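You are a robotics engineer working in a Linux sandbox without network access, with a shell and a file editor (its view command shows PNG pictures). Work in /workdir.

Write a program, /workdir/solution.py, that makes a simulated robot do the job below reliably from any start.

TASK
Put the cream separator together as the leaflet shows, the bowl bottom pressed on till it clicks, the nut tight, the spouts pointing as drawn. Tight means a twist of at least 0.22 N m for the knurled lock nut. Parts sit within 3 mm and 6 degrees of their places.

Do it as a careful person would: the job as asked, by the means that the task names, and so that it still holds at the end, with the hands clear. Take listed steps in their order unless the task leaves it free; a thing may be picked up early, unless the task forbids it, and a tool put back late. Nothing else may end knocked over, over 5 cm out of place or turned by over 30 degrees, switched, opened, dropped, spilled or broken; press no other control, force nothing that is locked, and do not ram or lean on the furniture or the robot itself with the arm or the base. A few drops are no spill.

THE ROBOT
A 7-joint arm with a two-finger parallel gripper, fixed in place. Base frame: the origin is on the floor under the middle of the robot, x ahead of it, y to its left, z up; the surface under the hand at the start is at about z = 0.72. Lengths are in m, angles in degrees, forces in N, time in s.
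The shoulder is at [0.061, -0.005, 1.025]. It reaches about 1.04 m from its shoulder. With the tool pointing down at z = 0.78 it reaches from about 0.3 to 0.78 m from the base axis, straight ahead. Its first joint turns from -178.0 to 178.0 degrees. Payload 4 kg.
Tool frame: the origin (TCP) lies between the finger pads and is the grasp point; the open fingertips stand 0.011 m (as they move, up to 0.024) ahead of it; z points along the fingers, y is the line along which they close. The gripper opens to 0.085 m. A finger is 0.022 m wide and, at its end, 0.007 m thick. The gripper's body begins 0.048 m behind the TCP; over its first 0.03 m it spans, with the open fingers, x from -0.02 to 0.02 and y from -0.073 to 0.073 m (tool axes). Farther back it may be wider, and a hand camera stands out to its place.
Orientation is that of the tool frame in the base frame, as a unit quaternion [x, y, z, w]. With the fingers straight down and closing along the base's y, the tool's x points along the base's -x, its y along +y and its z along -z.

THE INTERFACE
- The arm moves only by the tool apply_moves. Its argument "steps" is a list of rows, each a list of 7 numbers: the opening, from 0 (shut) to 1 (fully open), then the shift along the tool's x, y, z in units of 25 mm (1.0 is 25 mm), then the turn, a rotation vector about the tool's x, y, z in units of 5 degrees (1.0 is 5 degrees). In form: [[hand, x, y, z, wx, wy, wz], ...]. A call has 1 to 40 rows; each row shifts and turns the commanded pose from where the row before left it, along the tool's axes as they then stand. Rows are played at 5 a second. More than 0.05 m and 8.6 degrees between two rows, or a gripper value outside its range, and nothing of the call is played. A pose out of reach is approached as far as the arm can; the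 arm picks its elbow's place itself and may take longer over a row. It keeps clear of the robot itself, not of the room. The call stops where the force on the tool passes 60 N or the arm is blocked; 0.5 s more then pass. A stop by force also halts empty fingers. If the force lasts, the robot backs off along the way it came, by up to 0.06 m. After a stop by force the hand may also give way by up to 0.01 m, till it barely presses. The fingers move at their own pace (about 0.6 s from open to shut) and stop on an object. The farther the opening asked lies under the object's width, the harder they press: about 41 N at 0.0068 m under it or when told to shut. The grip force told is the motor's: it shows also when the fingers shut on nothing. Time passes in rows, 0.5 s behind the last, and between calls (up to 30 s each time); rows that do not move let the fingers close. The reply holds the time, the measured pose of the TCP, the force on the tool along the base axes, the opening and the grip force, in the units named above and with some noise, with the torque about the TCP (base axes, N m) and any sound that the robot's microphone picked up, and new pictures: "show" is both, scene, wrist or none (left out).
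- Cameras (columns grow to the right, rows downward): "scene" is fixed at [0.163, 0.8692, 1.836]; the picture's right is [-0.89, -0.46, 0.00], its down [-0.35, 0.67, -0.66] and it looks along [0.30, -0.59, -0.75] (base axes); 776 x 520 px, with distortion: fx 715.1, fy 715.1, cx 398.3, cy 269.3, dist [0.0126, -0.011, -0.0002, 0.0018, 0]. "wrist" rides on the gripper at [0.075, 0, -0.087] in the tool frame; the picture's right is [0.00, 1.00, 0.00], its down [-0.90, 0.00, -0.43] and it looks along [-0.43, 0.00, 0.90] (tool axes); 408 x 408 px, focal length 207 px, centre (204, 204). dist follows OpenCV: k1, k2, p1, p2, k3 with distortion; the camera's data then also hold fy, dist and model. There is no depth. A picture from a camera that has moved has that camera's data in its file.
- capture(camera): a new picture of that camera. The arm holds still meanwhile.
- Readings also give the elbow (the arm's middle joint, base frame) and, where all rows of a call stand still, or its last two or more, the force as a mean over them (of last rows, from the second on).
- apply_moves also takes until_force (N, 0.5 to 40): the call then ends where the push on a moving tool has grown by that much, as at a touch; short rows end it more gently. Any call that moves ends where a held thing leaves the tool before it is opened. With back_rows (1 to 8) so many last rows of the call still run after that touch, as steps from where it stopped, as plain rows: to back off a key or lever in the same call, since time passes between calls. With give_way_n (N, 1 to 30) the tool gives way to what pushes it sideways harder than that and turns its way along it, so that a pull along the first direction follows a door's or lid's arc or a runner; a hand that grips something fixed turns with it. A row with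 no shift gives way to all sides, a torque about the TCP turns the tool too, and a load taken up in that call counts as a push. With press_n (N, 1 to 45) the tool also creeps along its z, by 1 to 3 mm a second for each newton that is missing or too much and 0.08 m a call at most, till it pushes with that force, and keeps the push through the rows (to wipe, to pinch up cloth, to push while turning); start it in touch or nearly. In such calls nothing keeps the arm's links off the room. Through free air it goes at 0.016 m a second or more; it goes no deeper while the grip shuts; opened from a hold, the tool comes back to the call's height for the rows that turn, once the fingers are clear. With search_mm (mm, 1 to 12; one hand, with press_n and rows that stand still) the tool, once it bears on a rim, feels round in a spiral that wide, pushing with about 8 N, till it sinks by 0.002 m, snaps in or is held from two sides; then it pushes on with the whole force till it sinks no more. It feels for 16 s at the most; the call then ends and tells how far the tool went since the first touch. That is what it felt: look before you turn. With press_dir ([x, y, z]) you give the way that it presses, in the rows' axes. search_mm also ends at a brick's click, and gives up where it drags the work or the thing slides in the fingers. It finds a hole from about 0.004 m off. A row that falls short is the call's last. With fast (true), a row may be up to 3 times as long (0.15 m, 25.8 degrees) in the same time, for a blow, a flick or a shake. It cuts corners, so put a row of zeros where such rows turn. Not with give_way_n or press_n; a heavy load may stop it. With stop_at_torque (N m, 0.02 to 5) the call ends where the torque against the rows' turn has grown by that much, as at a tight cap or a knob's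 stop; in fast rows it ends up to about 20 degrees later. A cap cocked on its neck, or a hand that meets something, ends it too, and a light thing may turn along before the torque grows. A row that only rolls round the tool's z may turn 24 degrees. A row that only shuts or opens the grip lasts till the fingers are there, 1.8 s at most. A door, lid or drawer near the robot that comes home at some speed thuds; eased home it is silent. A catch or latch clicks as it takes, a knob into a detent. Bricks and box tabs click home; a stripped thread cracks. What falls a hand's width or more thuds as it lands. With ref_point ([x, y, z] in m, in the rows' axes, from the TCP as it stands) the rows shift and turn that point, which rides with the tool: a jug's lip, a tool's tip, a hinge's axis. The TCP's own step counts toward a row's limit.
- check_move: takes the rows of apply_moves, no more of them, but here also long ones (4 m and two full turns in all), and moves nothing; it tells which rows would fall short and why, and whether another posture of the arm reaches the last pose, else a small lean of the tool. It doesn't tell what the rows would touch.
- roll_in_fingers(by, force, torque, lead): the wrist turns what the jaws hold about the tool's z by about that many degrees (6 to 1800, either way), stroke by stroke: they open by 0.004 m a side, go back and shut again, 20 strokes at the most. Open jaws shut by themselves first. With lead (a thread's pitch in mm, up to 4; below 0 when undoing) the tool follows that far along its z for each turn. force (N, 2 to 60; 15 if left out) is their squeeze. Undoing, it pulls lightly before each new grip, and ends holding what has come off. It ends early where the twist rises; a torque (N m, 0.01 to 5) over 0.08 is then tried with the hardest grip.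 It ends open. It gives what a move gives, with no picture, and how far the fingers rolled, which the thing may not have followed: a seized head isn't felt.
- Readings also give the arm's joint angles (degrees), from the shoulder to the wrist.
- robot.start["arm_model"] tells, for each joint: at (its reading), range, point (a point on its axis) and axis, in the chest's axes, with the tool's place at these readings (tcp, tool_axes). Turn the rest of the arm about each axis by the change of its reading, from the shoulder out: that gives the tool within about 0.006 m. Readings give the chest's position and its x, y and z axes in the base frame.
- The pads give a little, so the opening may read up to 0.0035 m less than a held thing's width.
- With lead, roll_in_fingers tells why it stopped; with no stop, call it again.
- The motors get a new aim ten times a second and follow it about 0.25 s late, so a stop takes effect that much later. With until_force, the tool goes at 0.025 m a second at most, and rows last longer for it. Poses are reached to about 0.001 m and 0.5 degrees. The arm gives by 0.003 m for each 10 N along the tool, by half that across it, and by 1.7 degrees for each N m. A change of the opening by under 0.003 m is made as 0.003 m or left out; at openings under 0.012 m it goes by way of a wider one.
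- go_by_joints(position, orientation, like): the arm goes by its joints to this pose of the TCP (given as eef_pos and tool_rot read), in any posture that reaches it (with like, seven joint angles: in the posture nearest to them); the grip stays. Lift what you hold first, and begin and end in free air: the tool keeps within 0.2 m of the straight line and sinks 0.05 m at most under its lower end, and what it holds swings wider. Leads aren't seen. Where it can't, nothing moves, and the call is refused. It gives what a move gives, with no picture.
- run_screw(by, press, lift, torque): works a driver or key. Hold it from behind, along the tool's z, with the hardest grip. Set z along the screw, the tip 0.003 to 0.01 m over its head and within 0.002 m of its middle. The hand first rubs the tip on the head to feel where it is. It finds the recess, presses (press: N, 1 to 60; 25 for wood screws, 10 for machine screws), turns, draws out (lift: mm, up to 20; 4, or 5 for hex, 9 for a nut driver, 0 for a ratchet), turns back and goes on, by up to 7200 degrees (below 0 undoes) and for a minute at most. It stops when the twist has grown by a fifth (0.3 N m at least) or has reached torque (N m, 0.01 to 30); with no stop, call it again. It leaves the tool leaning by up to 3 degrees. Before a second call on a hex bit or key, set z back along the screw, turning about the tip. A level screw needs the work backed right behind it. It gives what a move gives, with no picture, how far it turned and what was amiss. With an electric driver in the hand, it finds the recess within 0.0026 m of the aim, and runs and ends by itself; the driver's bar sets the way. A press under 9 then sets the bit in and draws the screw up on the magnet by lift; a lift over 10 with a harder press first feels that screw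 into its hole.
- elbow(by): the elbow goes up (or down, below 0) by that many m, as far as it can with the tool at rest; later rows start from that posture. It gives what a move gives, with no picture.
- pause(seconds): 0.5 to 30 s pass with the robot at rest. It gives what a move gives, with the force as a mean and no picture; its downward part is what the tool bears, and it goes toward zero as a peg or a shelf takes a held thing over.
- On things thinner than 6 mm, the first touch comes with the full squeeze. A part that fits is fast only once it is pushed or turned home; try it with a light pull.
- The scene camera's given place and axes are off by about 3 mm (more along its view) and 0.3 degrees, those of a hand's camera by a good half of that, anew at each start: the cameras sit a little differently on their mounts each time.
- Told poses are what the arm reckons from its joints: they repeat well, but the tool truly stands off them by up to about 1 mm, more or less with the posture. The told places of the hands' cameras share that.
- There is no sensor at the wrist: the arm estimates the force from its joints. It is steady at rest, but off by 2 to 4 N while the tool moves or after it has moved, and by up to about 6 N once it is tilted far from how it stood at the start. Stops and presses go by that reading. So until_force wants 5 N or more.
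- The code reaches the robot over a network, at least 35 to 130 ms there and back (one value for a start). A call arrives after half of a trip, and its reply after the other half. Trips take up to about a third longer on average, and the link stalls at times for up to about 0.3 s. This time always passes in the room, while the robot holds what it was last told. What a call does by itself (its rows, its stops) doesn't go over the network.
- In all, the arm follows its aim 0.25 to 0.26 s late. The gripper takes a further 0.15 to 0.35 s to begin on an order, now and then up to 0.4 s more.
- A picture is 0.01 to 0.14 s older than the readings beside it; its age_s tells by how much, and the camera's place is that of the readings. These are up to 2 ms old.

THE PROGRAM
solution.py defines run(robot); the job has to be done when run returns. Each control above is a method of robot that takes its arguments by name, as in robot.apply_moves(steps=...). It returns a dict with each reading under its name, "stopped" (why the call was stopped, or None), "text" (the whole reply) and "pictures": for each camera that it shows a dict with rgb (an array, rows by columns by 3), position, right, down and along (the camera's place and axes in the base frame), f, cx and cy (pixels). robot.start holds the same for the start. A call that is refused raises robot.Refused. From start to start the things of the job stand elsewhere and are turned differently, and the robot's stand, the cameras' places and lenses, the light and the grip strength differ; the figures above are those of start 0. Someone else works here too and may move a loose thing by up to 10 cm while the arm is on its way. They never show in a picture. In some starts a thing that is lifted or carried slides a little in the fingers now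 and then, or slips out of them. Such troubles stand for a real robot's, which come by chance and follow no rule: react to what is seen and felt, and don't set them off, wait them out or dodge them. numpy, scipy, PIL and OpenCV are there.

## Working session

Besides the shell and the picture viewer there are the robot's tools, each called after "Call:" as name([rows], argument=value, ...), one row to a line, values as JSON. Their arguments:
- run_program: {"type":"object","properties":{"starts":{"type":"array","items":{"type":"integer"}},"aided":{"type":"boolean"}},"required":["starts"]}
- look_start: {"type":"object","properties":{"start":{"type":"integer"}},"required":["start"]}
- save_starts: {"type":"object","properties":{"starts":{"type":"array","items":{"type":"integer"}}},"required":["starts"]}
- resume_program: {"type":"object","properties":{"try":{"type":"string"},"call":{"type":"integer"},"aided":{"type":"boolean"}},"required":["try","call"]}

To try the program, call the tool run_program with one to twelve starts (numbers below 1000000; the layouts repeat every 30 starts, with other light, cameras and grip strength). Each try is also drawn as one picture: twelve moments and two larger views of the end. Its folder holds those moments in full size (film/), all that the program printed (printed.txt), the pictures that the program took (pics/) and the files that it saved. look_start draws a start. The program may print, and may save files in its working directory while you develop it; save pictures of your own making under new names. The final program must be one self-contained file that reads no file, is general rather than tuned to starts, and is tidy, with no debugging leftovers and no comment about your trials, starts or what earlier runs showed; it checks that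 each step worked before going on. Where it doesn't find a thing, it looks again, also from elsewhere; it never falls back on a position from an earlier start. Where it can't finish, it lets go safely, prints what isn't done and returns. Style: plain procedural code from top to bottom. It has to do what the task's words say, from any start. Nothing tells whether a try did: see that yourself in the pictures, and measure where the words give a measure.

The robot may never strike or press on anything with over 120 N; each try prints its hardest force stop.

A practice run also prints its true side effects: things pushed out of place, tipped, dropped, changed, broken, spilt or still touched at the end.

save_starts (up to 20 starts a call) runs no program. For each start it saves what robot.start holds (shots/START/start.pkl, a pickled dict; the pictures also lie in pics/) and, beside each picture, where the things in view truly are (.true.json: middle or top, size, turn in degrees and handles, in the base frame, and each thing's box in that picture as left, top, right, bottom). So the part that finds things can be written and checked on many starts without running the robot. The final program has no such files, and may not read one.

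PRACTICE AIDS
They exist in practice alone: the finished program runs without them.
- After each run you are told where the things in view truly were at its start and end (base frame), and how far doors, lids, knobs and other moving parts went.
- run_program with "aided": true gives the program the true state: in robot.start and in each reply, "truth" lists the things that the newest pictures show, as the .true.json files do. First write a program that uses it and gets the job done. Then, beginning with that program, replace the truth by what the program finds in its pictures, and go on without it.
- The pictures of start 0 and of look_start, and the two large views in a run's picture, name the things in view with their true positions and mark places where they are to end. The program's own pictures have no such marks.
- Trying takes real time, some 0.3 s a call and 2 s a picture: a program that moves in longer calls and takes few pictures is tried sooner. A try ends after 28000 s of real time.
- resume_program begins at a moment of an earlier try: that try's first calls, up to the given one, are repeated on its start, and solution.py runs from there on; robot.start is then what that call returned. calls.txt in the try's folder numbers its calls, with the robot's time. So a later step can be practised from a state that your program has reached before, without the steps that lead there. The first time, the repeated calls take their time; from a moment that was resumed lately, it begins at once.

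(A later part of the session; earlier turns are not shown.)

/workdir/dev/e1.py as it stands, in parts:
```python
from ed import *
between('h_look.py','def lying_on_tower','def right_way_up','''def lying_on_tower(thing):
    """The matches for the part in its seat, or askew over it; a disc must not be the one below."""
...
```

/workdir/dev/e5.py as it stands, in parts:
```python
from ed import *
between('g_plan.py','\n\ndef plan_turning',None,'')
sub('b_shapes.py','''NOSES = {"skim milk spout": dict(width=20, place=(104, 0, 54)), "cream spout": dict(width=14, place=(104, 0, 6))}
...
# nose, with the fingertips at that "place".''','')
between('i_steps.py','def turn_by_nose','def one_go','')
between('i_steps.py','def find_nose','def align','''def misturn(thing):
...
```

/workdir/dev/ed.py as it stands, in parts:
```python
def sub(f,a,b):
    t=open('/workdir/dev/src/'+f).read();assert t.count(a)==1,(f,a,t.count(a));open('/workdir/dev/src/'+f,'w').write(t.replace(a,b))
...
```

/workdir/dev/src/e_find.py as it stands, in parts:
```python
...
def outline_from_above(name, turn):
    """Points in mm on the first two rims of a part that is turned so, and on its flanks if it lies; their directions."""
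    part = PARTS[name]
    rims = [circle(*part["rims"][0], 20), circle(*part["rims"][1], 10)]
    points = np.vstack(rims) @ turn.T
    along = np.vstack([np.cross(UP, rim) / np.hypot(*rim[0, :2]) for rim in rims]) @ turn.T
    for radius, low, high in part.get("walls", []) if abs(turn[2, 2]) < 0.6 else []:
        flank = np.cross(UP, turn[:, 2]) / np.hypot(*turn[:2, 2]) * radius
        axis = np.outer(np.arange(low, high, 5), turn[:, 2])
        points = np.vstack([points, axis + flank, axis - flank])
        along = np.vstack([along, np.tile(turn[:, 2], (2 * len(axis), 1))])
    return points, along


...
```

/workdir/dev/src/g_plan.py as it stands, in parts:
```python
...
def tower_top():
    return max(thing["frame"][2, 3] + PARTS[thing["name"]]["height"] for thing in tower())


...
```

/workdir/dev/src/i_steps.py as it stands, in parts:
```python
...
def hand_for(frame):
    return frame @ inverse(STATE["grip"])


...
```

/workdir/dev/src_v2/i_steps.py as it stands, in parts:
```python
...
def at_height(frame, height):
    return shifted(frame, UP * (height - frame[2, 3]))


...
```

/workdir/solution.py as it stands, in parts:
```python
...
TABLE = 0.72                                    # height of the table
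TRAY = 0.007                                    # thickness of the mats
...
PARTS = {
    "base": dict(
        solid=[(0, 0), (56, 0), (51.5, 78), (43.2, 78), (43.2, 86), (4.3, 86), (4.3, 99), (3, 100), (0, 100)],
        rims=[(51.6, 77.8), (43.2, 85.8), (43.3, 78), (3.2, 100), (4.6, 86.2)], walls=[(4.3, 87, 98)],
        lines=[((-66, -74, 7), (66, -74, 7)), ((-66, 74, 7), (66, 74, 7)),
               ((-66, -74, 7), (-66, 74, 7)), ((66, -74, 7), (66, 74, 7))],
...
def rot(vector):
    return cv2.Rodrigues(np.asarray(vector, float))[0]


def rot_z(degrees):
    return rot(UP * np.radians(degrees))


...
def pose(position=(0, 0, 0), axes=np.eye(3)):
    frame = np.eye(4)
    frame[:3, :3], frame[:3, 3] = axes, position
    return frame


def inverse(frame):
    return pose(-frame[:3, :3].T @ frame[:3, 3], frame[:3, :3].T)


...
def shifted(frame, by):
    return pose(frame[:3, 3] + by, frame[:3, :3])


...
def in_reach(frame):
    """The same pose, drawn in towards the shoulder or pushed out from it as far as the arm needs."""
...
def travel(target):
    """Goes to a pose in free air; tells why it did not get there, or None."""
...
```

```bash
cd /workdir; sed -n 1010,1400p solution.py
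```

```text
        lower_corner = -np.clip(14 * (frame @ hold)[2, 0], -5, 5)
        found.append(hold @ pose(-np.array([lower_corner, 0, fingertip(grip["width"] * MM) / MM - grip["depth"]]) * MM))
    return np.array(found)


def approach(frame, target):
    """The direction from which the tool comes to this pose to grip a part that lies so."""
    way = frame[:3, 2] if lean(frame) < 25 else UP - target[:3, 2]
    return way / np.linalg.norm(way)


def crowding(gap):
    """The cost of passing things this closely."""
    return np.where(gap < 0.001, 55 - 4 * gap / MM, 6 * np.maximum(1 - gap / 0.02, 0) ** 2)


def twisting(tools):
    """The cost of turning the camera away from the hand's outer side."""
    return np.array([(wrap(heading(at @ DOWN) - bearing(at)) / 100) ** 2 for at in tools])


def clearance_at_tower(tools, width, thing):
    """The room for the hand at the separator, which only its fingers may come close to."""
    balls = hand_balls(width)
    body = clearance(tools, balls[balls[:, 3] > 0.02], [thing])
    return np.where(body < 0.001, body, clearance(tools, balls, tower() + [thing]))


def plan_seating(thing, grip, hold):
    """How to turn the seat's frame for a part held in this way: the cost and the part's pose, or None."""
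    seat = seat_of(thing)
    slant = lean(hold @ DOWN)
    if slant > SEATS[thing["name"]].get("slant", 30) + 12:
        return None
    over = max(tower_top() - seat[2, 3], 0) + 0.035
    turns = [0] if "points" in SEATS[thing["name"]] else np.arange(0, 360, 15) + bearing(seat) - heading(seat)
    frames = np.array([seat @ pose(axes=rot_z(turn)) for turn in turns])
    tools = frames @ hold
    costs = crowding(clearance_at_tower(tools, grip["width"] * MM, thing)) + twisting(tools) + slant / 10
    for i in np.argsort(costs):
        if costs[i] < 55 and reachable([tools[i], shifted(tools[i], UP * over)]):
            return costs[i], frames[i]
    return None


def plan_setting_down(thing, grip, hold):
    """Where to let go of a part held in this way, in the open and if possible so that it comes to stand upright.

    Gives the cost and the part's pose, or None.
    """
    name = thing["name"]
    balls = np.vstack([hand_balls((grip["width"] + grip["play"]) * MM), part_balls(name, inverse(hold))])
    spots = apply(STATE["table"], np.array([(x, y, 0.02) for x in np.arange(-0.2, 0.16, 0.05)
                                            for y in np.arange(-0.45, 0.46, 0.05)]))
    room = room_around(np.stack([spots, spots + UP * 0.2], 1), np.array([0, 0.04]), [thing])
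    spot_costs = 8 * np.exp((PARTS[name]["radius"] - room) / 0.04)
    spot_costs += 4 * np.linalg.norm(spots - thing["frame"][:3, 3], axis=1)
    spot_costs += 20 * np.maximum(np.linalg.norm((spots - SHOULDER)[:, :2], axis=1) - 0.62, 0)
    tilts = [(12 + abs(tilt) / 6, side * tilt) for tilt in (0, 20, 40, 52, 64) for side in (1, -1)][1:]
    if name in ("lock nut", "bowl hood") and lean(thing["frame"]) > 120:
        tilts += [(20, 90), (20, -90)]
    if name == "cone disc":
        tilts += [(23, 70), (23, -70), (25, 76), (25, -76)]
    postures = [(cost, rot(hold[:3, 1] * np.radians(tilt))) for cost, tilt in tilts]
    frames, costs = [], []
    for cost, axes in postures + [(52, thing["frame"][:3, :3])]:
        heights = apply(pose(axes=axes) @ hold, balls[:, :3])[:, 2] - balls[:, 3] - 0.006 * (balls[:, 3] > 0.01)
        drop = extent(name, pose(axes=axes))[0] - heights.min()
        for i in np.argsort(spot_costs)[:16] if drop < 0.04 and lean(pose(axes=axes) @ hold @ DOWN) < 80 else []:
            frames += [pose([*spots[i, :2], TABLE + TRAY - heights.min()], rot_z(turn) @ axes) for turn in range(0, 360, 20)]
            costs += 18 * [cost + drop / 0.004 + spot_costs[i]]
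    if not frames:
        return None
    tools = np.array(frames) @ hold
    costs = costs + crowding(clearance(tools, balls, [thing])) + twisting(tools)
    for i in np.argsort(costs)[:300]:
        if costs[i] < 65 and reachable([tools[i], shifted(tools[i], UP * 0.06)]):
            return costs[i], frames[i]
    return None


def fingertips(grip):
    """The corners of the area in the tool frame that the fingertips sweep as they take this grip."""
    return np.array([(x, side * y * MM, fingertip(grip["width"] * MM)) for x in (-0.0112, 0.0112) for side in (-1, 1)
                     for y in (grip["width"] / 2, (grip["width"] + grip["play"]) / 2 + 9)])


def ground_gap(thing, tools, corners, views):
    """How far these corners of the tool stay over the table, or over a mat where the views show no wood."""
    points = np.vstack([apply(at, corners) for at in tools])
    spots = np.c_[points[:, :2], np.full(len(points), TABLE + TRAY)]
    votes = np.zeros(len(points))
    for view in views if points[:, 2].min() < TABLE + TRAY + 0.003 else []:
        free = in_sight(view, spots) & ~behind_part(thing["name"], thing["frame"], spots, camera(view)[:3, 3])
        colours = sample(view["rgb"], project(view, spots)[None])[0] + 0.02
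        votes += free * np.sign(colours[:, 0] / colours[:, 1] - 1.04)
    return (points[:, 2] - TABLE - TRAY * (votes <= 0)).reshape(len(tools), -1).min(1)


def cost_of_taking(thing, grip, tools, views):
    """What speaks against gripping the part with the tool at each of these poses."""
    width = (grip["width"] + grip["play"]) * MM
    racks = [rack for rack in STATE["racks"] if apart(rack["frame"], thing["frame"]) < 0.007]
    gaps = []
    for back in (0, 0.03, 0.06):
        poses = [shifted(at, approach(thing["frame"], at) * back) for at in tools]
        gaps.append(clearance_at_tower(poses, width, thing) if on_tower(thing) else
                    clearance(poses, hand_balls(width), [thing] + racks))
    costs = crowding(np.min(gaps, 0)) + crowding(8 * (ground_gap(thing, tools, fingertips(grip), views) + 0.0022))
    costs += twisting(tools) + [lean(at @ DOWN) / 10 for at in tools]
    if any(rack["name"] == "rails" for rack in racks):
        costs += 60 * (tools[:, :3, 1] @ STATE["table"][:3, 1]) ** 2
    for tried in thing["tried"]:
        costs += 4 * np.maximum(tools[:, :3, 0] @ tried[:3, 0], 0) ** 8
    return costs


def plan_grip(thing, views):
    """The grip, and the tool's pose in the part's frame, that suit best both taking the part and placing it."""
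    frame = thing["frame"]
    options = []
    for rank, grip in enumerate(GRIPS[thing["name"]]):
        for tilt in (0, 10, 20, 30, -15, -30, *range(45, 181, 15), *range(-45, -180, -15)):
            near_enough = abs(tilt) <= grip["slant"] and abs(abs(tilt) - lean(frame)) < 72
            for side in ((1, -1) if "wall" in grip else (1,)) if near_enough else ():
                around = holds(frame, grip, tilt, side)
                costs = cost_of_taking(thing, grip, frame @ around, views) + 2 * rank
                options += [(cost, grip, hold, (rank, tilt, side)) for cost, hold in zip(costs, around)]
    least, best, ends = 75, (None, None), {}
    for cost, grip, hold, kind in sorted(options, key=lambda option: option[0]):
        target = frame @ hold
        if cost + ends.get(kind, 0) < least and reachable([target, shifted(target, approach(frame, target) * 0.07)]):
            end = plan_seating(thing, grip, hold) or plan_setting_down(thing, grip, hold) or [99]
            if "mark" not in PARTS[thing["name"]] or end[0] == 99:
                ends[kind] = end[0]
            if cost + end[0] < least:
                least, best = cost + end[0], (grip, hold)
    return best


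def cover_for(thing):
    """The other things near this one, which may hide some of it."""
    return [(other["name"], other["frame"]) for other in STATE["things"]
            if other is not thing and other["frame"] is not None and apart(other["frame"], thing["frame"]) < 0.15]


def look_from(place, tilt=0):
    """A picture with the hand at this place, or as far over it as it needs for room."""
    for extra in np.arange(0, 0.25, 0.03):
        target = in_reach(hand_over(place + UP * extra, tilt))
        if target is not None and hand_clearance([target])[0] > 0.025 and reachable([target]):
            return [look()] if travel(target) is None else []
    return []


def look_around(place, height):
    """Pictures of a place from four sides."""
    views = []
    for out, left, tilt in ((-0.13, 0, 20), (-0.04, -0.1, 10), (0.04, 0, 0), (-0.04, 0.1, 10)):
        views += look_from([*place[:2], height] + rot_z(bearing(pose(place))) @ [out, left, 0], tilt)
    return views


def sweep(shift=0.0):
    """Pictures of the whole table, in two rows from its right to its left."""
    views = []
    for front, right, tilt in ((0.15, -0.13, 0), (0.15, -0.38, 0), (-0.02, -0.36, 15), (-0.04, -0.1, 15),
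                               (-0.04, 0.12, 15), (-0.02, 0.33, 15), (0.15, 0.35, 0), (0.15, 0.11, 0)):
        views += look_from(apply(STATE["table"], np.array([front + shift, right - shift, 0.27])), tilt)
    return views


def note_racks():
    """Notes the pegs and rails that the parts start on; the grid of pegs has a spare one in its far corner."""
    for thing in STATE["things"]:
        frame, rack = thing["frame"], PARTS[thing["name"]].get("rack")
        if rack and frame is not None and abs(frame[2, 3] - TABLE - rack * MM) < 0.006:
            name = "rails" if thing["name"] == "rubber ring" else "peg"
            STATE["racks"].append(dict(name=name, frame=pose([*frame[:2, 3], TABLE])))
    discs = [thing["frame"] for thing in STATE["things"] if thing["name"] == "cone disc" and thing["frame"] is not None]
    if discs:
        corner = np.min([(inverse(STATE["table"]) @ frame)[:2, 3] for frame in discs], 0)
        STATE["racks"].append(dict(name="peg", frame=STATE["table"] @ pose([*corner, 0])))


def scan_table(views):
    return scan(views, STATE["table"] @ pose([-0.36, -0.63, 0]), (0.63, 1.26, 0.12))


def scan_around(views, place, low, high):
    return scan(views, pose([place[0] - 0.16, place[1] - 0.16, low]), (0.32, 0.32, high - low))


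def best_of(found):
    return max([(0.3, None), *found], key=lambda candidate: candidate[0])


def survey():
    """Finds the base, then looks over the table around it and finds the leaflet and the parts."""
    views, base, ahead = [], None, (pose([0.25, -0.45, TABLE]), (0.6, 0.95, 0.1))
    for x, y in ((0.45, 0.1), (0.45, -0.15), (0.35, 0.35), (0.55, 0.0), (0.35, -0.3)):
        views += look_from([x, y, 1.03], 8)
        if views:
            calibrate(views)
            base = best_of(candidates("base", scan(views, *ahead), (TABLE, TABLE), (0,)))[1]
        if base is not None:
            break
    else:
        return "the base was not found"
    STATE["table"] = pose([*base[:2, 3], TABLE], rot_z(heading(base)))
    scene = make_view(STATE["robot"].start["pictures"]["scene"])
    STATE["leaflet"] = find_leaflet(views + [scene], STATE["table"])
    for shift in (0, 0.06):
        views += sweep(shift)
        calibrate(views)
        frames = find_parts(["base"] + ORDER, scan_table(views))
        STATE["leaflet"] = find_leaflet(views + [scene], STATE["table"])
        if all(frame is not None for frame in frames):
            break
    for thing, frame in zip(STATE["things"], frames):
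        thing["frame"] = frame
    base = thing_named("base")["frame"] = base if frames[0] is None else frames[0]
    STATE["table"] = pose([*base[:2, 3], TABLE], rot_z(heading(base)))
    STATE["survey"] = views
    note_racks()
    return None


def compare(name, guess, views, narrow, wide, cover=()):
    """Fits the part where it is expected and also freely: the better pose, its score, and whether it was expected."""
    near, near_score, _ = fit(name, guess, views, *narrow, 0, cover)
    free, free_score, _ = max((fit(name, guess, views, *np.multiply(wide, scale), 0, cover) for scale in (0.4, 1)),
                              key=lambda result: result[1])
    return (near, near_score, True) if near_score > free_score - 0.07 else (free, free_score, False)


def refit_lying(thing, views, shift, tilt):
    """Fits a thing that lies about; takes it to lie level on the table, a mat or its rack if that fits as well."""
    name, cover, spin = thing["name"], cover_for(thing), 2 * ("mark" in PARTS[thing["name"]])
    frame, score, _ = fit(name, thing["frame"], views, shift, 2, tilt, spin, cover)
    askew = min(lean(frame), 180 - lean(frame))
    if askew < 20:
        guess = levelled(name, frame)
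        levels = np.array([TABLE, TABLE + TRAY, TABLE + PARTS[name].get("rack", 0) * MM, seat_of(thing)[2, 3]])
        guess = shifted(guess, UP * min(levels - extent(name, guess)[0], key=abs))
        flat, flat_score, _ = fit(name, guess, views, 1.5, 0.2, 0.2, spin / 2, cover)
        if flat_score > score - (0.1 if askew < 8 else 0.04):
            frame, score = flat, flat_score
    if score > SEEN:
        thing["frame"] = shifted(frame, UP * max(TABLE - extent(name, frame)[0], 0))
    return score > SEEN


def refit_held(view):
    """Measures where the held part sits in the hand, in which it may have slid or swung."""
    thing = STATE["held"]
    name, expected = thing["name"], view["tool"] @ STATE["grip"]
    frame, score, _ = compare(name, expected, [view], (1, 0.8, 0.4), (3, 6, 8))
    if score < 0.5:
        pads = view["tool"] @ pose(UP * 0.015)
        guesses = [expected @ pose(-UP * slide) for slide in np.arange(0.01, PARTS[name]["height"] / 2 + 0.015, 0.01)]
        guesses += [pads @ pose(axes=rot([0, swing, 0])) @ inverse(pads) @ expected for swing in (-0.5, -0.25, 0.25, 0.5)]
        other, other_score, _ = max((fit(name, guess, [view], 3, 5, 6) for guess in guesses), key=lambda f: f[1])
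        if other_score > score + 0.08:
            frame, score = other, other_score
    if score > 0.3:
        thing["frame"], STATE["grip"] = frame, inverse(view["tool"]) @ frame
    else:
        STATE["pinching"] = False
    return score > 0.3


def refit_support(support, view):
    """Measures the part of the separator that is to take the held one; tells whether it is where it was."""
    cover = [(STATE["held"]["name"], view["tool"] @ STATE["grip"])] + cover_for(support)
    old = pose(support["frame"][:3, 3], rot_z(heading(support["frame"])))
    frame, score, _ = fit(support["name"], old, [view], 2, 0.2, 0.1, support["name"] == "base", cover)
    if score < SEEN or apart(frame, old) > 0.0025:
        return False
    support["frame"] = shifted(frame, (old - frame)[:3, 3] * [0.5, 0.5, 0])
    return True


def find_tower():
    """Looks for the separator from all sides, and moves all its parts along if it has been moved."""
    mark = [thing for thing in tower() if PARTS[thing["name"]]["radius"] > 0.05][-1]
    name, old = mark["name"], mark["frame"]
    views = []
    for height in (0.14, 0.22):
        views += look_around(old[:3, 3], tower_top() + height)
        box = scan_around(views, old[:3, 3], old[2, 3], old[2, 3] + PARTS[name]["height"] + 0.01)
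        frame = best_of(candidates(name, box, (old[2, 3], old[2, 3]), (0,)))[1]
        if frame is not None:
            turn = wrap(heading(frame) - heading(old)) * ("mark" in PARTS[name])
            for thing in tower() if apart(frame, old) > 0.002 else []:
                thing["frame"] = pose([*frame[:2, 3], 0], rot_z(turn)) @ pose([*-old[:2, 3], 0]) @ thing["frame"]
            return True
    return False


def sits_at(thing, seat, views):
    """Whether the views show the part in this seat; notes where they show it."""
    name, thing["frame"] = thing["name"], seat
    frame, score, expected = compare(name, seat, views, (1, 1, 0.5), (3, 5, 6), cover_for(thing))
    close = apart(frame, seat) < 0.0028 and (frame - seat)[2, 3] < 0.003 and lean(frame) * PARTS[name]["radius"] < 0.13
    seated = score > SEEN and (expected or close)
    if name == "rubber ring":
        colours = colours_at(apply(seat, circle(28, 2, 36) * MM), views, cover_for(thing))
        seated = seated and likeness(colours, "rubber").sum() > 0.65 * len(colours)
    thing["frame"] = pose([*frame[:2, 3], seat[2, 3]], rot_z(heading(seat))) if seated else frame
    return seated


def lying_among(thing, box, rests, others):
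    """Merits and poses of the matches for the part in the box, any way up among these other things."""
    known = [(other["name"], other["frame"]) for other in others if other is not thing and other["frame"] is not None]
    slant = max(grip["slant"] for grip in GRIPS[thing["name"]])
    leans = [range(0, 49, 12), range(60, 109, 12), range(120, 181, 12)][:3 if slant > 90 else 2]
    return [match for tilts in leans for match in candidates(thing["name"], box, rests, tilts, known)]


def lying_around(thing, place):
    """The matches for the part on the table around this place."""
    STATE["search"] = look_around(place, 0.93)
    box = scan_around(STATE["search"], place, TABLE, TABLE + 0.14)
    return lying_among(thing, box, (TABLE, TABLE + 0.033), STATE["things"])


def lying_on_tower(thing):
    """The matches for the part in its seat, or askew over it; a disc must not be the one below."""
    name, seat = thing["name"], seat_of(thing)
    top = max(tower_top(), seat[2, 3])
    views = look_around(seat[:3, 3], top + PARTS[name]["height"] + 0.04)
    depths = (0, NUT_TRAVEL, NUT_TRAVEL / 2) if name == "lock nut" else (0,)
    if any(sits_at(thing, shifted(seat, -UP * depth * MM), views) for depth in depths):
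        own, below = (fit(name, shifted(seat, UP * height * MM), views, 1, 0.1, 0.3, 0, cover_for(thing))[1]
                      for height in (1, 1 - DISC_STEP))
        if "disc" in name and below > own:
            return []
        match = tint_match(name, thing["frame"], views, True)
        thing["seated"] = match > CERTAIN and name != "bowl bottom"
        if match > CERTAIN:
            return [(1.0, thing["frame"])]
    box = scan_around(views, seat[:3, 3], seat[2, 3] - 0.006, top + PARTS[name]["height"] + 0.03)
    return lying_among(thing, box, (seat[2, 3] - 0.003, top), [])


def right_way_up(name, frame, last):
    """Tells the nut's like faces apart by how it lay last, the float's by its knob and a disc's by its hole."""
    if name == "lock nut" and frame[:3, 2] @ (UP if last is None else last[:3, 2]) < 0:
        return turned_over(name, frame)
    if name == "float" and abs(frame[2, 2]) > 0.8:
        upright = frame if frame[2, 2] > 0 else turned_over(name, frame)
        upright, _, knob = fit(name, upright, look_around(frame[:3, 3], frame[2, 3] + 0.08), 2, 3, 3)
        return upright if knob > 0.13 else turned_over(name, upright)
    if name == "cone disc":
        views = look_around(frame[:3, 3], frame[2, 3] + 0.1)
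        same, other = (fit(name, guess, views, 1, 1, 2) for guess in (frame, frame @ pose(UP * 1.8 * MM) @ DOWN))
        return other[0] if other[2] > same[2] + 0.15 else frame
    return frame


def find_again(thing):
    """Looks for a part on the separator if it was lost there, around where it was last, then all over the table."""
    last, found = thing["frame"], []
    thing.update(frame=None, seated=False)
    set_opening(SPAN)
    if last is not None and apart(last, seat_of(thing)) < 0.1:
        found += lying_on_tower(thing)
        thing["frame"] = None
    if last is not None and best_of(found)[0] < CERTAIN:
        found += lying_around(thing, last[:3, 3])
    for shift in (0.03, -0.03):
        if best_of(found)[0] < CERTAIN:
            hints = lying_among(thing, scan_table(sweep(shift)), (TABLE, TABLE + 0.033), STATE["things"])
            for _ in range(4):
                hint = max([(0, None), *hints], key=lambda match: match[0])[1]
                if hint is not None and best_of(found)[0] < CERTAIN:
                    found += lying_around(thing, hint[:3, 3])
                    hints = [match for match in hints if apart(match[1], hint) > 0.08]
    frame = best_of(found)[1]
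    thing["frame"] = frame if frame is None or thing["seated"] else right_way_up(thing["name"], frame, last)
    if frame is not None and not on_tower(thing):
        refit_lying(thing, STATE["search"], 2, 3)
    return frame is not None


def gripping():
    """Whether something keeps the jaws from shutting as far as they are told to; a light pinch can only be seen."""
    return STATE["pinching"] or STATE["reading"]["width"] > STATE["opening"] * SPAN + 0.0013
```

```bash
cd /workdir; sed -n 1400,1740p solution.py; awk 'length>120{print NR": "length}' solution.py
```

```text
def open_for(grip):
    set_opening((grip["width"] + grip["play"]) * MM)


def let_go():
    """Opens the hand; a part that is no longer in it is taken to lie on the table below."""
    frame = tool() @ STATE["grip"]
    STATE["held"]["frame"] = frame if gripping() else at_height(frame, TABLE)
    open_for(STATE["jaws"])
    STATE["held"] = None


def hand_for(frame):
    return frame @ inverse(STATE["grip"])


def grasp(thing):
    """Looks closely at the part and grips it; tells what went wrong, or None."""
    name, views = thing["name"], []
    for extra, shift, tilt in ((0.06, 2.5, 5), (0, 1, 3)):
        grip, hold = plan_grip(thing, STATE["survey"] + 3 * STATE["search"] + views)
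        if grip is None:
            return "there is no way to grip it"
        open_for(grip)
        target = thing["frame"] @ hold
        way = approach(thing["frame"], target)
        sunk = extent(name, thing["frame"])[1] - apply(target, fingertips(grip))[:, 2].min()
        near = (max(sunk, 0) + 0.012) / way[2]
        above = in_reach(shifted(target, way * (near + extra)))
        close_by = views and above is not None and np.allclose(tool()[:3, :3], above[:3, :3], atol=0.4)
        trouble = move(above) if close_by and apart(tool(), above) < 0.05 else travel(above)
        if trouble:
            thing["tried"].append(target)
            return trouble
        views.append(look())
        if not refit_lying(thing, views[-1:], shift, tilt) or not refit_lying(thing, views, 1, 2):
            return "it is not where it was"
    target = thing["frame"] @ hold
    thing["tried"].append(target)
    above = shifted(target, way * (near - 0.007))
    move(above)
    if move(target, 0.005, until_force=7) and (tool() - target)[:3, 3] @ way > 0.0035:
        move(above)
        return "the fingers met something"
    if "pinch" in grip:
        move(shifted(target, -way * 0.004), 0.002, until_force=7)
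    squeezes = grip.get("pinch", [SQUEEZE])
    set_opening((grip["width"] - squeezes[len(thing["tried"]) % len(squeezes)]) * MM)
    STATE["pinching"] = "pinch" in grip
    if not gripping():
        open_for(grip)
        move(above)
        return "the fingers missed it"
    STATE.update(held=thing, jaws=grip, grip=inverse(tool()) @ thing["frame"])
    return None


def lift(thing):
    """Lifts the gripped part clear and measures it in the hand; tells what went wrong, or None."""
    way = thing["frame"][:3, 2] if lean(thing["frame"]) < 25 else UP
    if move(shifted(tool(), way * 0.03), 0.008, until_force=20):
        let_go()
        return "it did not come along"
    return back_off() or (None if gripping() and refit_held(look()) else "it is not in the hand")


def set_down(thing):
    """Lets go of the held part on a free stretch of the table; tells what is to be done about it."""
    plan = plan_setting_down(thing, STATE["jaws"], inverse(STATE["grip"]))
    trouble = travel(shifted(hand_for(plan[1]), UP * 0.06)) if plan else "there is no place to set it down"
    if trouble:
        return trouble
    move(shifted(hand_for(plan[1]), -UP * TRAY), 0.005, until_force=7)
    let_go()
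    return "it was set down to be taken anew"


def empty_hand():
    """Sets down what the hand holds, right where it is if there is no better place."""
    if STATE["held"] and gripping():
        set_down(STATE["held"])
    if STATE["held"] and gripping():
        move(at_height(tool(), TABLE), 0.005, until_force=7)
    if STATE["held"]:
        let_go()
    back_off()


def make_room(thing):
    """Sets aside the wide part that stands nearest to this one, if that hems it in."""
    place = pose(middle(thing["name"], thing["frame"]))
    gaps = [(apart(other["frame"], place) - PARTS[other["name"]]["radius"], other) for other in STATE["things"]
            if other is not thing and not other["done"] and other["frame"] is not None
            and PARTS[other["name"]]["radius"] > 0.05]
    other = min([(0.08, None), *gaps], key=lambda gap: gap[0])[1]
    if other:
        grasp(other) or lift(other)
        empty_hand()


def carry_over_seat(thing):
    """Brings the held part beside its seat and measures both; tells what went wrong, or None."""
    name = thing["name"]
    for found_anew in (False, True):
        plan = plan_seating(thing, STATE["jaws"], inverse(STATE["grip"]))
        if plan is None:
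            return set_down(thing)
        seat = plan[1]
        STATE["turn"] = pose(axes=rot_z(heading(seat) - heading(seat_of(thing))))
        aside = (seat - hand_for(seat) @ STATE["eye"])[:3, 3] * [1, 1, 0]
        hover = shifted(at_height(seat, tower_top() + 0.035), aside / np.linalg.norm(aside) * max(PARTS[name]["radius"], 0.025))
        trouble = travel(in_reach(hand_for(hover)))
        if trouble:
            return trouble
        view = look()
        if not gripping() or not refit_held(view):
            return "it is not in the hand"
        if refit_support(thing_named(SEATS[name]["on"]), view) or found_anew:
            return None
        if not find_tower():
            return "the separator was not found"


def lower(thing):
    """Lowers the held part into its seat by feel; tells what went wrong, or None."""
    name = thing["name"]
    seat = seat_of(thing) @ STATE["turn"]
    mouth = TABLE + SEATS[name]["mouth"] * MM
    trouble = move(hand_for(at_height(seat, tower_top() + 0.016)))
    if trouble or not gripping() or not refit_held(look()):
        return trouble or "it is not in the hand"
    tips = apply(inverse(STATE["grip"]), fingertips(STATE["jaws"]))[:, 2].min()
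    lowest = seat[2, 3] + SEATS[name].get("floor", -100) * MM - tips
    end = max(lowest, seat[2, 3] - 0.006)
    stages = [(height, 0.005) for height in (tower_top() + 0.008, mouth + 0.003) if height > end] + [(end, 0.002)]
    STATE["sounds"] = ""
    touched = any(move(hand_for(at_height(seat, height)), pace, until_force=7) for height, pace in stages)
    for _ in range(2):
        if not gripping():
            return "it is not in the hand"
        if (tool() @ STATE["grip"])[2, 3] < max(lowest, seat[2, 3]) + 0.003:
            return None if touched or name != "bowl bottom" else "there is nothing under it"
        feel("apply_moves", steps=still(10), press_n=10, search_mm=3, press_dir=list(tool()[:3, :3].T @ -UP))
        move(at_height(STATE["aim"], hand_for(at_height(seat, end))[2, 3]), 0.002, until_force=7)
    return "it did not go into its seat"


def press_home(bowl):
    """Presses the held bowl bottom on till it clicks; tells what went wrong, or None."""
    for deeper in (0, 0, 0.003):
        feel("apply_moves", steps=still(12), press_n=45, press_dir=list(tool()[:3, :3].T @ -UP))
        if deeper:
            rise(-deeper, 0.001)
        if "snap" in STATE["sounds"] or "click" in STATE["sounds"]:
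            bowl["fast"] = True
            return None
    return "it did not click"


def put(thing):
    """Takes the part unless it is held, seats it and lets go of it; tells what went wrong, or None."""
    trouble = None if STATE["held"] else grasp(thing) or lift(thing)
    trouble = trouble or carry_over_seat(thing) or lower(thing)
    trouble = trouble or (press_home(thing) if thing["name"] == "bowl bottom" else None)
    if not trouble:
        let_go()
    return trouble


def check(thing, seat):
    """Takes the hand away and looks, from all sides if in doubt, whether the part sits in this seat."""
    top = max(tower_top(), seat[2, 3] + PARTS[thing["name"]]["height"])
    rise(0.03, 0.01)
    rise(max(top + 0.04 - tool()[2, 3], 0.005))
    seated = sits_at(thing, seat, [look()]) or sits_at(thing, seat, look_around(seat[:3, 3], top + 0.04))
    return None if seated else "it does not sit right"


def centre(ring):
    """Pinches the seated ring flush with the rim of the bowl bottom, both ways; tells what went wrong, or None."""
    seat, width = seat_of(ring), 2 * PARTS["bowl bottom"]["radius"] + 0.5 * MM
    place = seat[:3, 3] + UP * (fingertip(width) - 0.5 * MM)
    back_off()
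    set_opening(width + 0.015)
    trouble = travel(hand_over(place + UP * 0.06, 0, -45))
    if trouble:
        return trouble
    move(hand_over(place + UP * 0.012, 0, -45), 0.01, until_force=7)
    for turn in (-45, 45):
        move(hand_over(place, 0, turn), 0.003, until_force=7)
        set_opening(width)
        set_opening(width + 0.015)
    return check(ring, seat)


def tighten(nut):
    """Screws down the nut that sits on its thread; tells what went wrong, or None."""
    grip, seat = GRIPS[nut["name"]][0], shifted(seat_of(nut), -UP * NUT_TRAVEL * MM)
    place = seat[:3, 3] + UP * (0.0055 + fingertip(grip["width"] * MM))
    open_for(grip)
    trouble = travel(hand_over(place + UP * 0.035))
    if trouble:
        return trouble
    move(hand_over(place), 0.005, until_force=7)
    if nut["fast"]:
        feel("roll_in_fingers", by=-400, force=40, lead=-NUT_PITCH)
    for _ in range(5):
        move(pose(place, rot_z(heading(tool() @ DOWN))) @ DOWN, 0.005)
        stopped = feel("roll_in_fingers", by=900, force=15, torque=NUT_TWIST, lead=NUT_PITCH)["stopped"]
        if stopped and "torque" in stopped:
            nut["fast"] = True
            return check(nut, seat)
    nut.update(frame=turned_over(nut["name"], seat), seated=False, fast=False)
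    back_off()
    return grasp(nut) or lift(nut) or "its thread did not take, so it is tried the other way up"


def misturn(thing):
    """By how many degrees the part is turned out of the direction that is drawn for it."""
    return wrap(heading(thing["frame"]) - heading(seat_of(thing)))


def find_nose(spout):
    """Measures which way the seated spout points, from all sides if in doubt; tells whether its nose was seen."""
    name, frame = spout["name"], spout["frame"]
    over = apply(frame, np.array([0.13 if spout["done"] else 0.06, 0, PARTS[name]["height"] + 0.07]))
    over -= rot_z(bearing(frame))[:, 0] * 0.06
    turned, clear = turned_to_mark(name, frame, look_from(over, 10), cover_for(spout))
    if clear < SEEN or abs(wrap(heading(turned) - heading(frame))) > 4:
        turned, clear = turned_to_mark(name, frame, look_around(over, over[2]), cover_for(spout))
    if clear >= SEEN:
        spout["frame"] = pose(frame[:3, 3], rot_z(heading(turned)))
    return clear >= SEEN


def align(thing):
    """Moves a wide part in its seat till it is on the axis and points as drawn; tells what went wrong, or None."""
    seat, bowl = seat_of(thing), thing_named("bowl bottom")["frame"]
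    for slack in np.array([1.7, 2.0, 2.3, 2.6, 3.0]) * MM:
        if "points" in SEATS[thing["name"]] and not find_nose(thing):
            return "its nose was not seen"
        if abs(misturn(thing)) < 2.5 and min(apart(thing["frame"], seat), apart(thing["frame"], bowl)) < slack:
            return None
        trouble = grasp(thing)
        if trouble:
            return trouble
        for turn in np.linspace(misturn(thing), 0, int(abs(misturn(thing)) / 8) + 2):
            move(hand_for(seat @ pose(UP * MM, rot_z(turn))), 0.003, until_force=10)
        move(hand_for(shifted(seat, -UP * MM)), 0.002, until_force=7)
        let_go()
        trouble = check(thing, seat)
        if trouble:
            return trouble
    return "it does not stay in line"


def one_go(thing):
    """Does all that is still to do for this part; tells what went wrong, or None."""
    name, trouble = thing["name"], None
    if name == "rubber ring":
        near = not STATE["held"] and np.linalg.norm((thing["frame"] - seat_of(thing))[:3, 3]) < 0.009
        return (None if near else put(thing)) or centre(thing)
    if not thing["seated"] and not thing["fast"]:
        trouble = put(thing) or check(thing, seat_of(thing))
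    if name == "bowl bottom" and thing["fast"]:
        thing["frame"] = seat_of(thing) if trouble else thing["frame"]
        return None
    if name == "lock nut":
        return trouble or tighten(thing)
    return trouble or (align(thing) if PARTS[name]["radius"] > 0.05 else None)


def mount(thing):
    """Brings the part to its place, starting over after a mishap; tells why it could not, or None."""
    trouble = "it was not found" if thing["frame"] is None else None
    for _ in range(20):
        held_before = STATE["held"]
        if trouble and not held_before and not thing["fast"] and not find_again(thing):
            return "it was not found"
        trouble = one_go(thing)
        if trouble is None:
            thing["done"] = True
            return None
        print(f"{thing['name']}: {trouble}")
        if STATE["held"] and not gripping():
            let_go()
        back_off()
        if STATE["held"] and held_before:
            set_down(thing)
            back_off()
        if "no way to grip" in trouble and not on_tower(thing):
            make_room(thing)
    return trouble


def take_off(thing):
    """Takes the topmost part off the separator and sets it down; tells what went wrong, or None."""
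    thing["done"] = False
    for _ in range(5):
        grasp(thing) or lift(thing)
        empty_hand()
        if not find_again(thing) or not on_tower(thing):
            return None
    return "it could not be taken off"


def keep_spouts():
    """Takes the separator apart again down to a spout that has been turned; tells what went wrong, or None."""
    for spout in tower()[:-1]:
        if "points" in SEATS.get(spout["name"], {}) and find_nose(spout) and abs(misturn(spout)) > 4.5:
            print(f"{spout['name']}: it has been turned")
            STATE["setbacks"] += 1
            trouble = "the spouts do not stay as drawn" if STATE["setbacks"] > 3 else None
            while not trouble and tower()[-1] is not spout:
                trouble = take_off(tower()[-1])
            spout.update(done=False, seated=True)
            return trouble
    return None


def run(robot):
    prepare_parts()
    things = [dict(name=name, frame=None, seated=False, fast=False, done=name == "base", tried=[])
              for name in ["base"] + ORDER]
    STATE.update(robot=robot, reading=robot.start, things=things, racks=[], mount=np.eye(4), leaflet=None,
                 search=[], held=None, pinching=False, opening=1.0, sounds="", setbacks=0)
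    STATE["aim"] = tool()
    trouble = survey()
    while not trouble and len(tower()) < len(things):
        trouble = mount(things[len(tower())]) or keep_spouts()
    empty_hand()
    travel(in_reach(hand_over(tool()[:3, 3] + rot_z(bearing(tool())) @ [-0.15, 0, 0])))
    left = [thing["name"] for thing in things if not thing["done"]]
    print(f"Not done: {', '.join(left)} ({trouble})." if trouble else "The separator is put together.")
589: 121
1079: 125
1271: 122
1512: 128
```

```bash
cd /workdir/dev; cp -r src src_v6; python3 - <<'P'
from ed import sub
sub('e_find.py','''"""Points in mm on the first two rims of a part that is turned so, and on its flanks if it lies; their directions."""''','''"""Points in mm on the first two rims of a part turned so, and on its flanks if it lies; their directions."""''')
sub('g_plan.py','''            frames += [pose([*spots[i, :2], TABLE + TRAY - heights.min()], rot_z(turn) @ axes) for turn in range(0, 360, 20)]
''','''            place = [*spots[i, :2], TABLE + TRAY - heights.min()]
            frames += [pose(place, rot_z(turn) @ axes) for turn in range(0, 360, 20)]
''')
sub('h_look.py','''        guesses += [pads @ pose(axes=rot([0, swing, 0])) @ inverse(pads) @ expected for swing in (-0.5, -0.25, 0.25, 0.5)]
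''','''        guesses += [pads @ pose(axes=rot([0, tip, 0])) @ inverse(pads) @ expected for tip in (-0.5, -0.25, 0.25, 0.5)]
''')
sub('i_steps.py','''        hover = shifted(at_height(seat, tower_top() + 0.035), aside / np.linalg.norm(aside) * max(PARTS[name]["radius"], 0.025))
        trouble = travel(in_reach(hand_for(hover)))
''','''        aside *= max(PARTS[name]["radius"], 0.025) / np.linalg.norm(aside)
        trouble = travel(in_reach(hand_for(shifted(at_height(seat, tower_top() + 0.035), aside))))
''')
P
./build.sh; awk 'length>120{print NR": "length}' ../solution.py
python3 - <<'P'
import ast,re
src=open('/workdir/solution.py').read()
t=ast.parse(src)
for n in t.body:
    names=[]
    if isinstance(n,ast.FunctionDef): names=[n.name]
    elif isinstance(n,ast.Assign):
        for tg in n.targets:
            names+= [e.id for e in ast.walk(tg) if isinstance(e,ast.Name)]
    for nm in names:
        if len(re.findall(r'\b'+nm+r'\b',src))<2: print('unused',nm)
for f in t.body:
    if isinstance(f,ast.FunctionDef):
        st={e.id for e in ast.walk(f) if isinstance(e,ast.Name) and isinstance(e.ctx,ast.Store)}|{a.arg for a in f.args.args}
        ld={e.id for e in ast.walk(f) if isinstance(e,ast.Name) and isinstance(e.ctx,ast.Load)}
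        if st-ld-{'_'}: print(f.name,st-ld-{'_'})
P
```

```text
unused run
```

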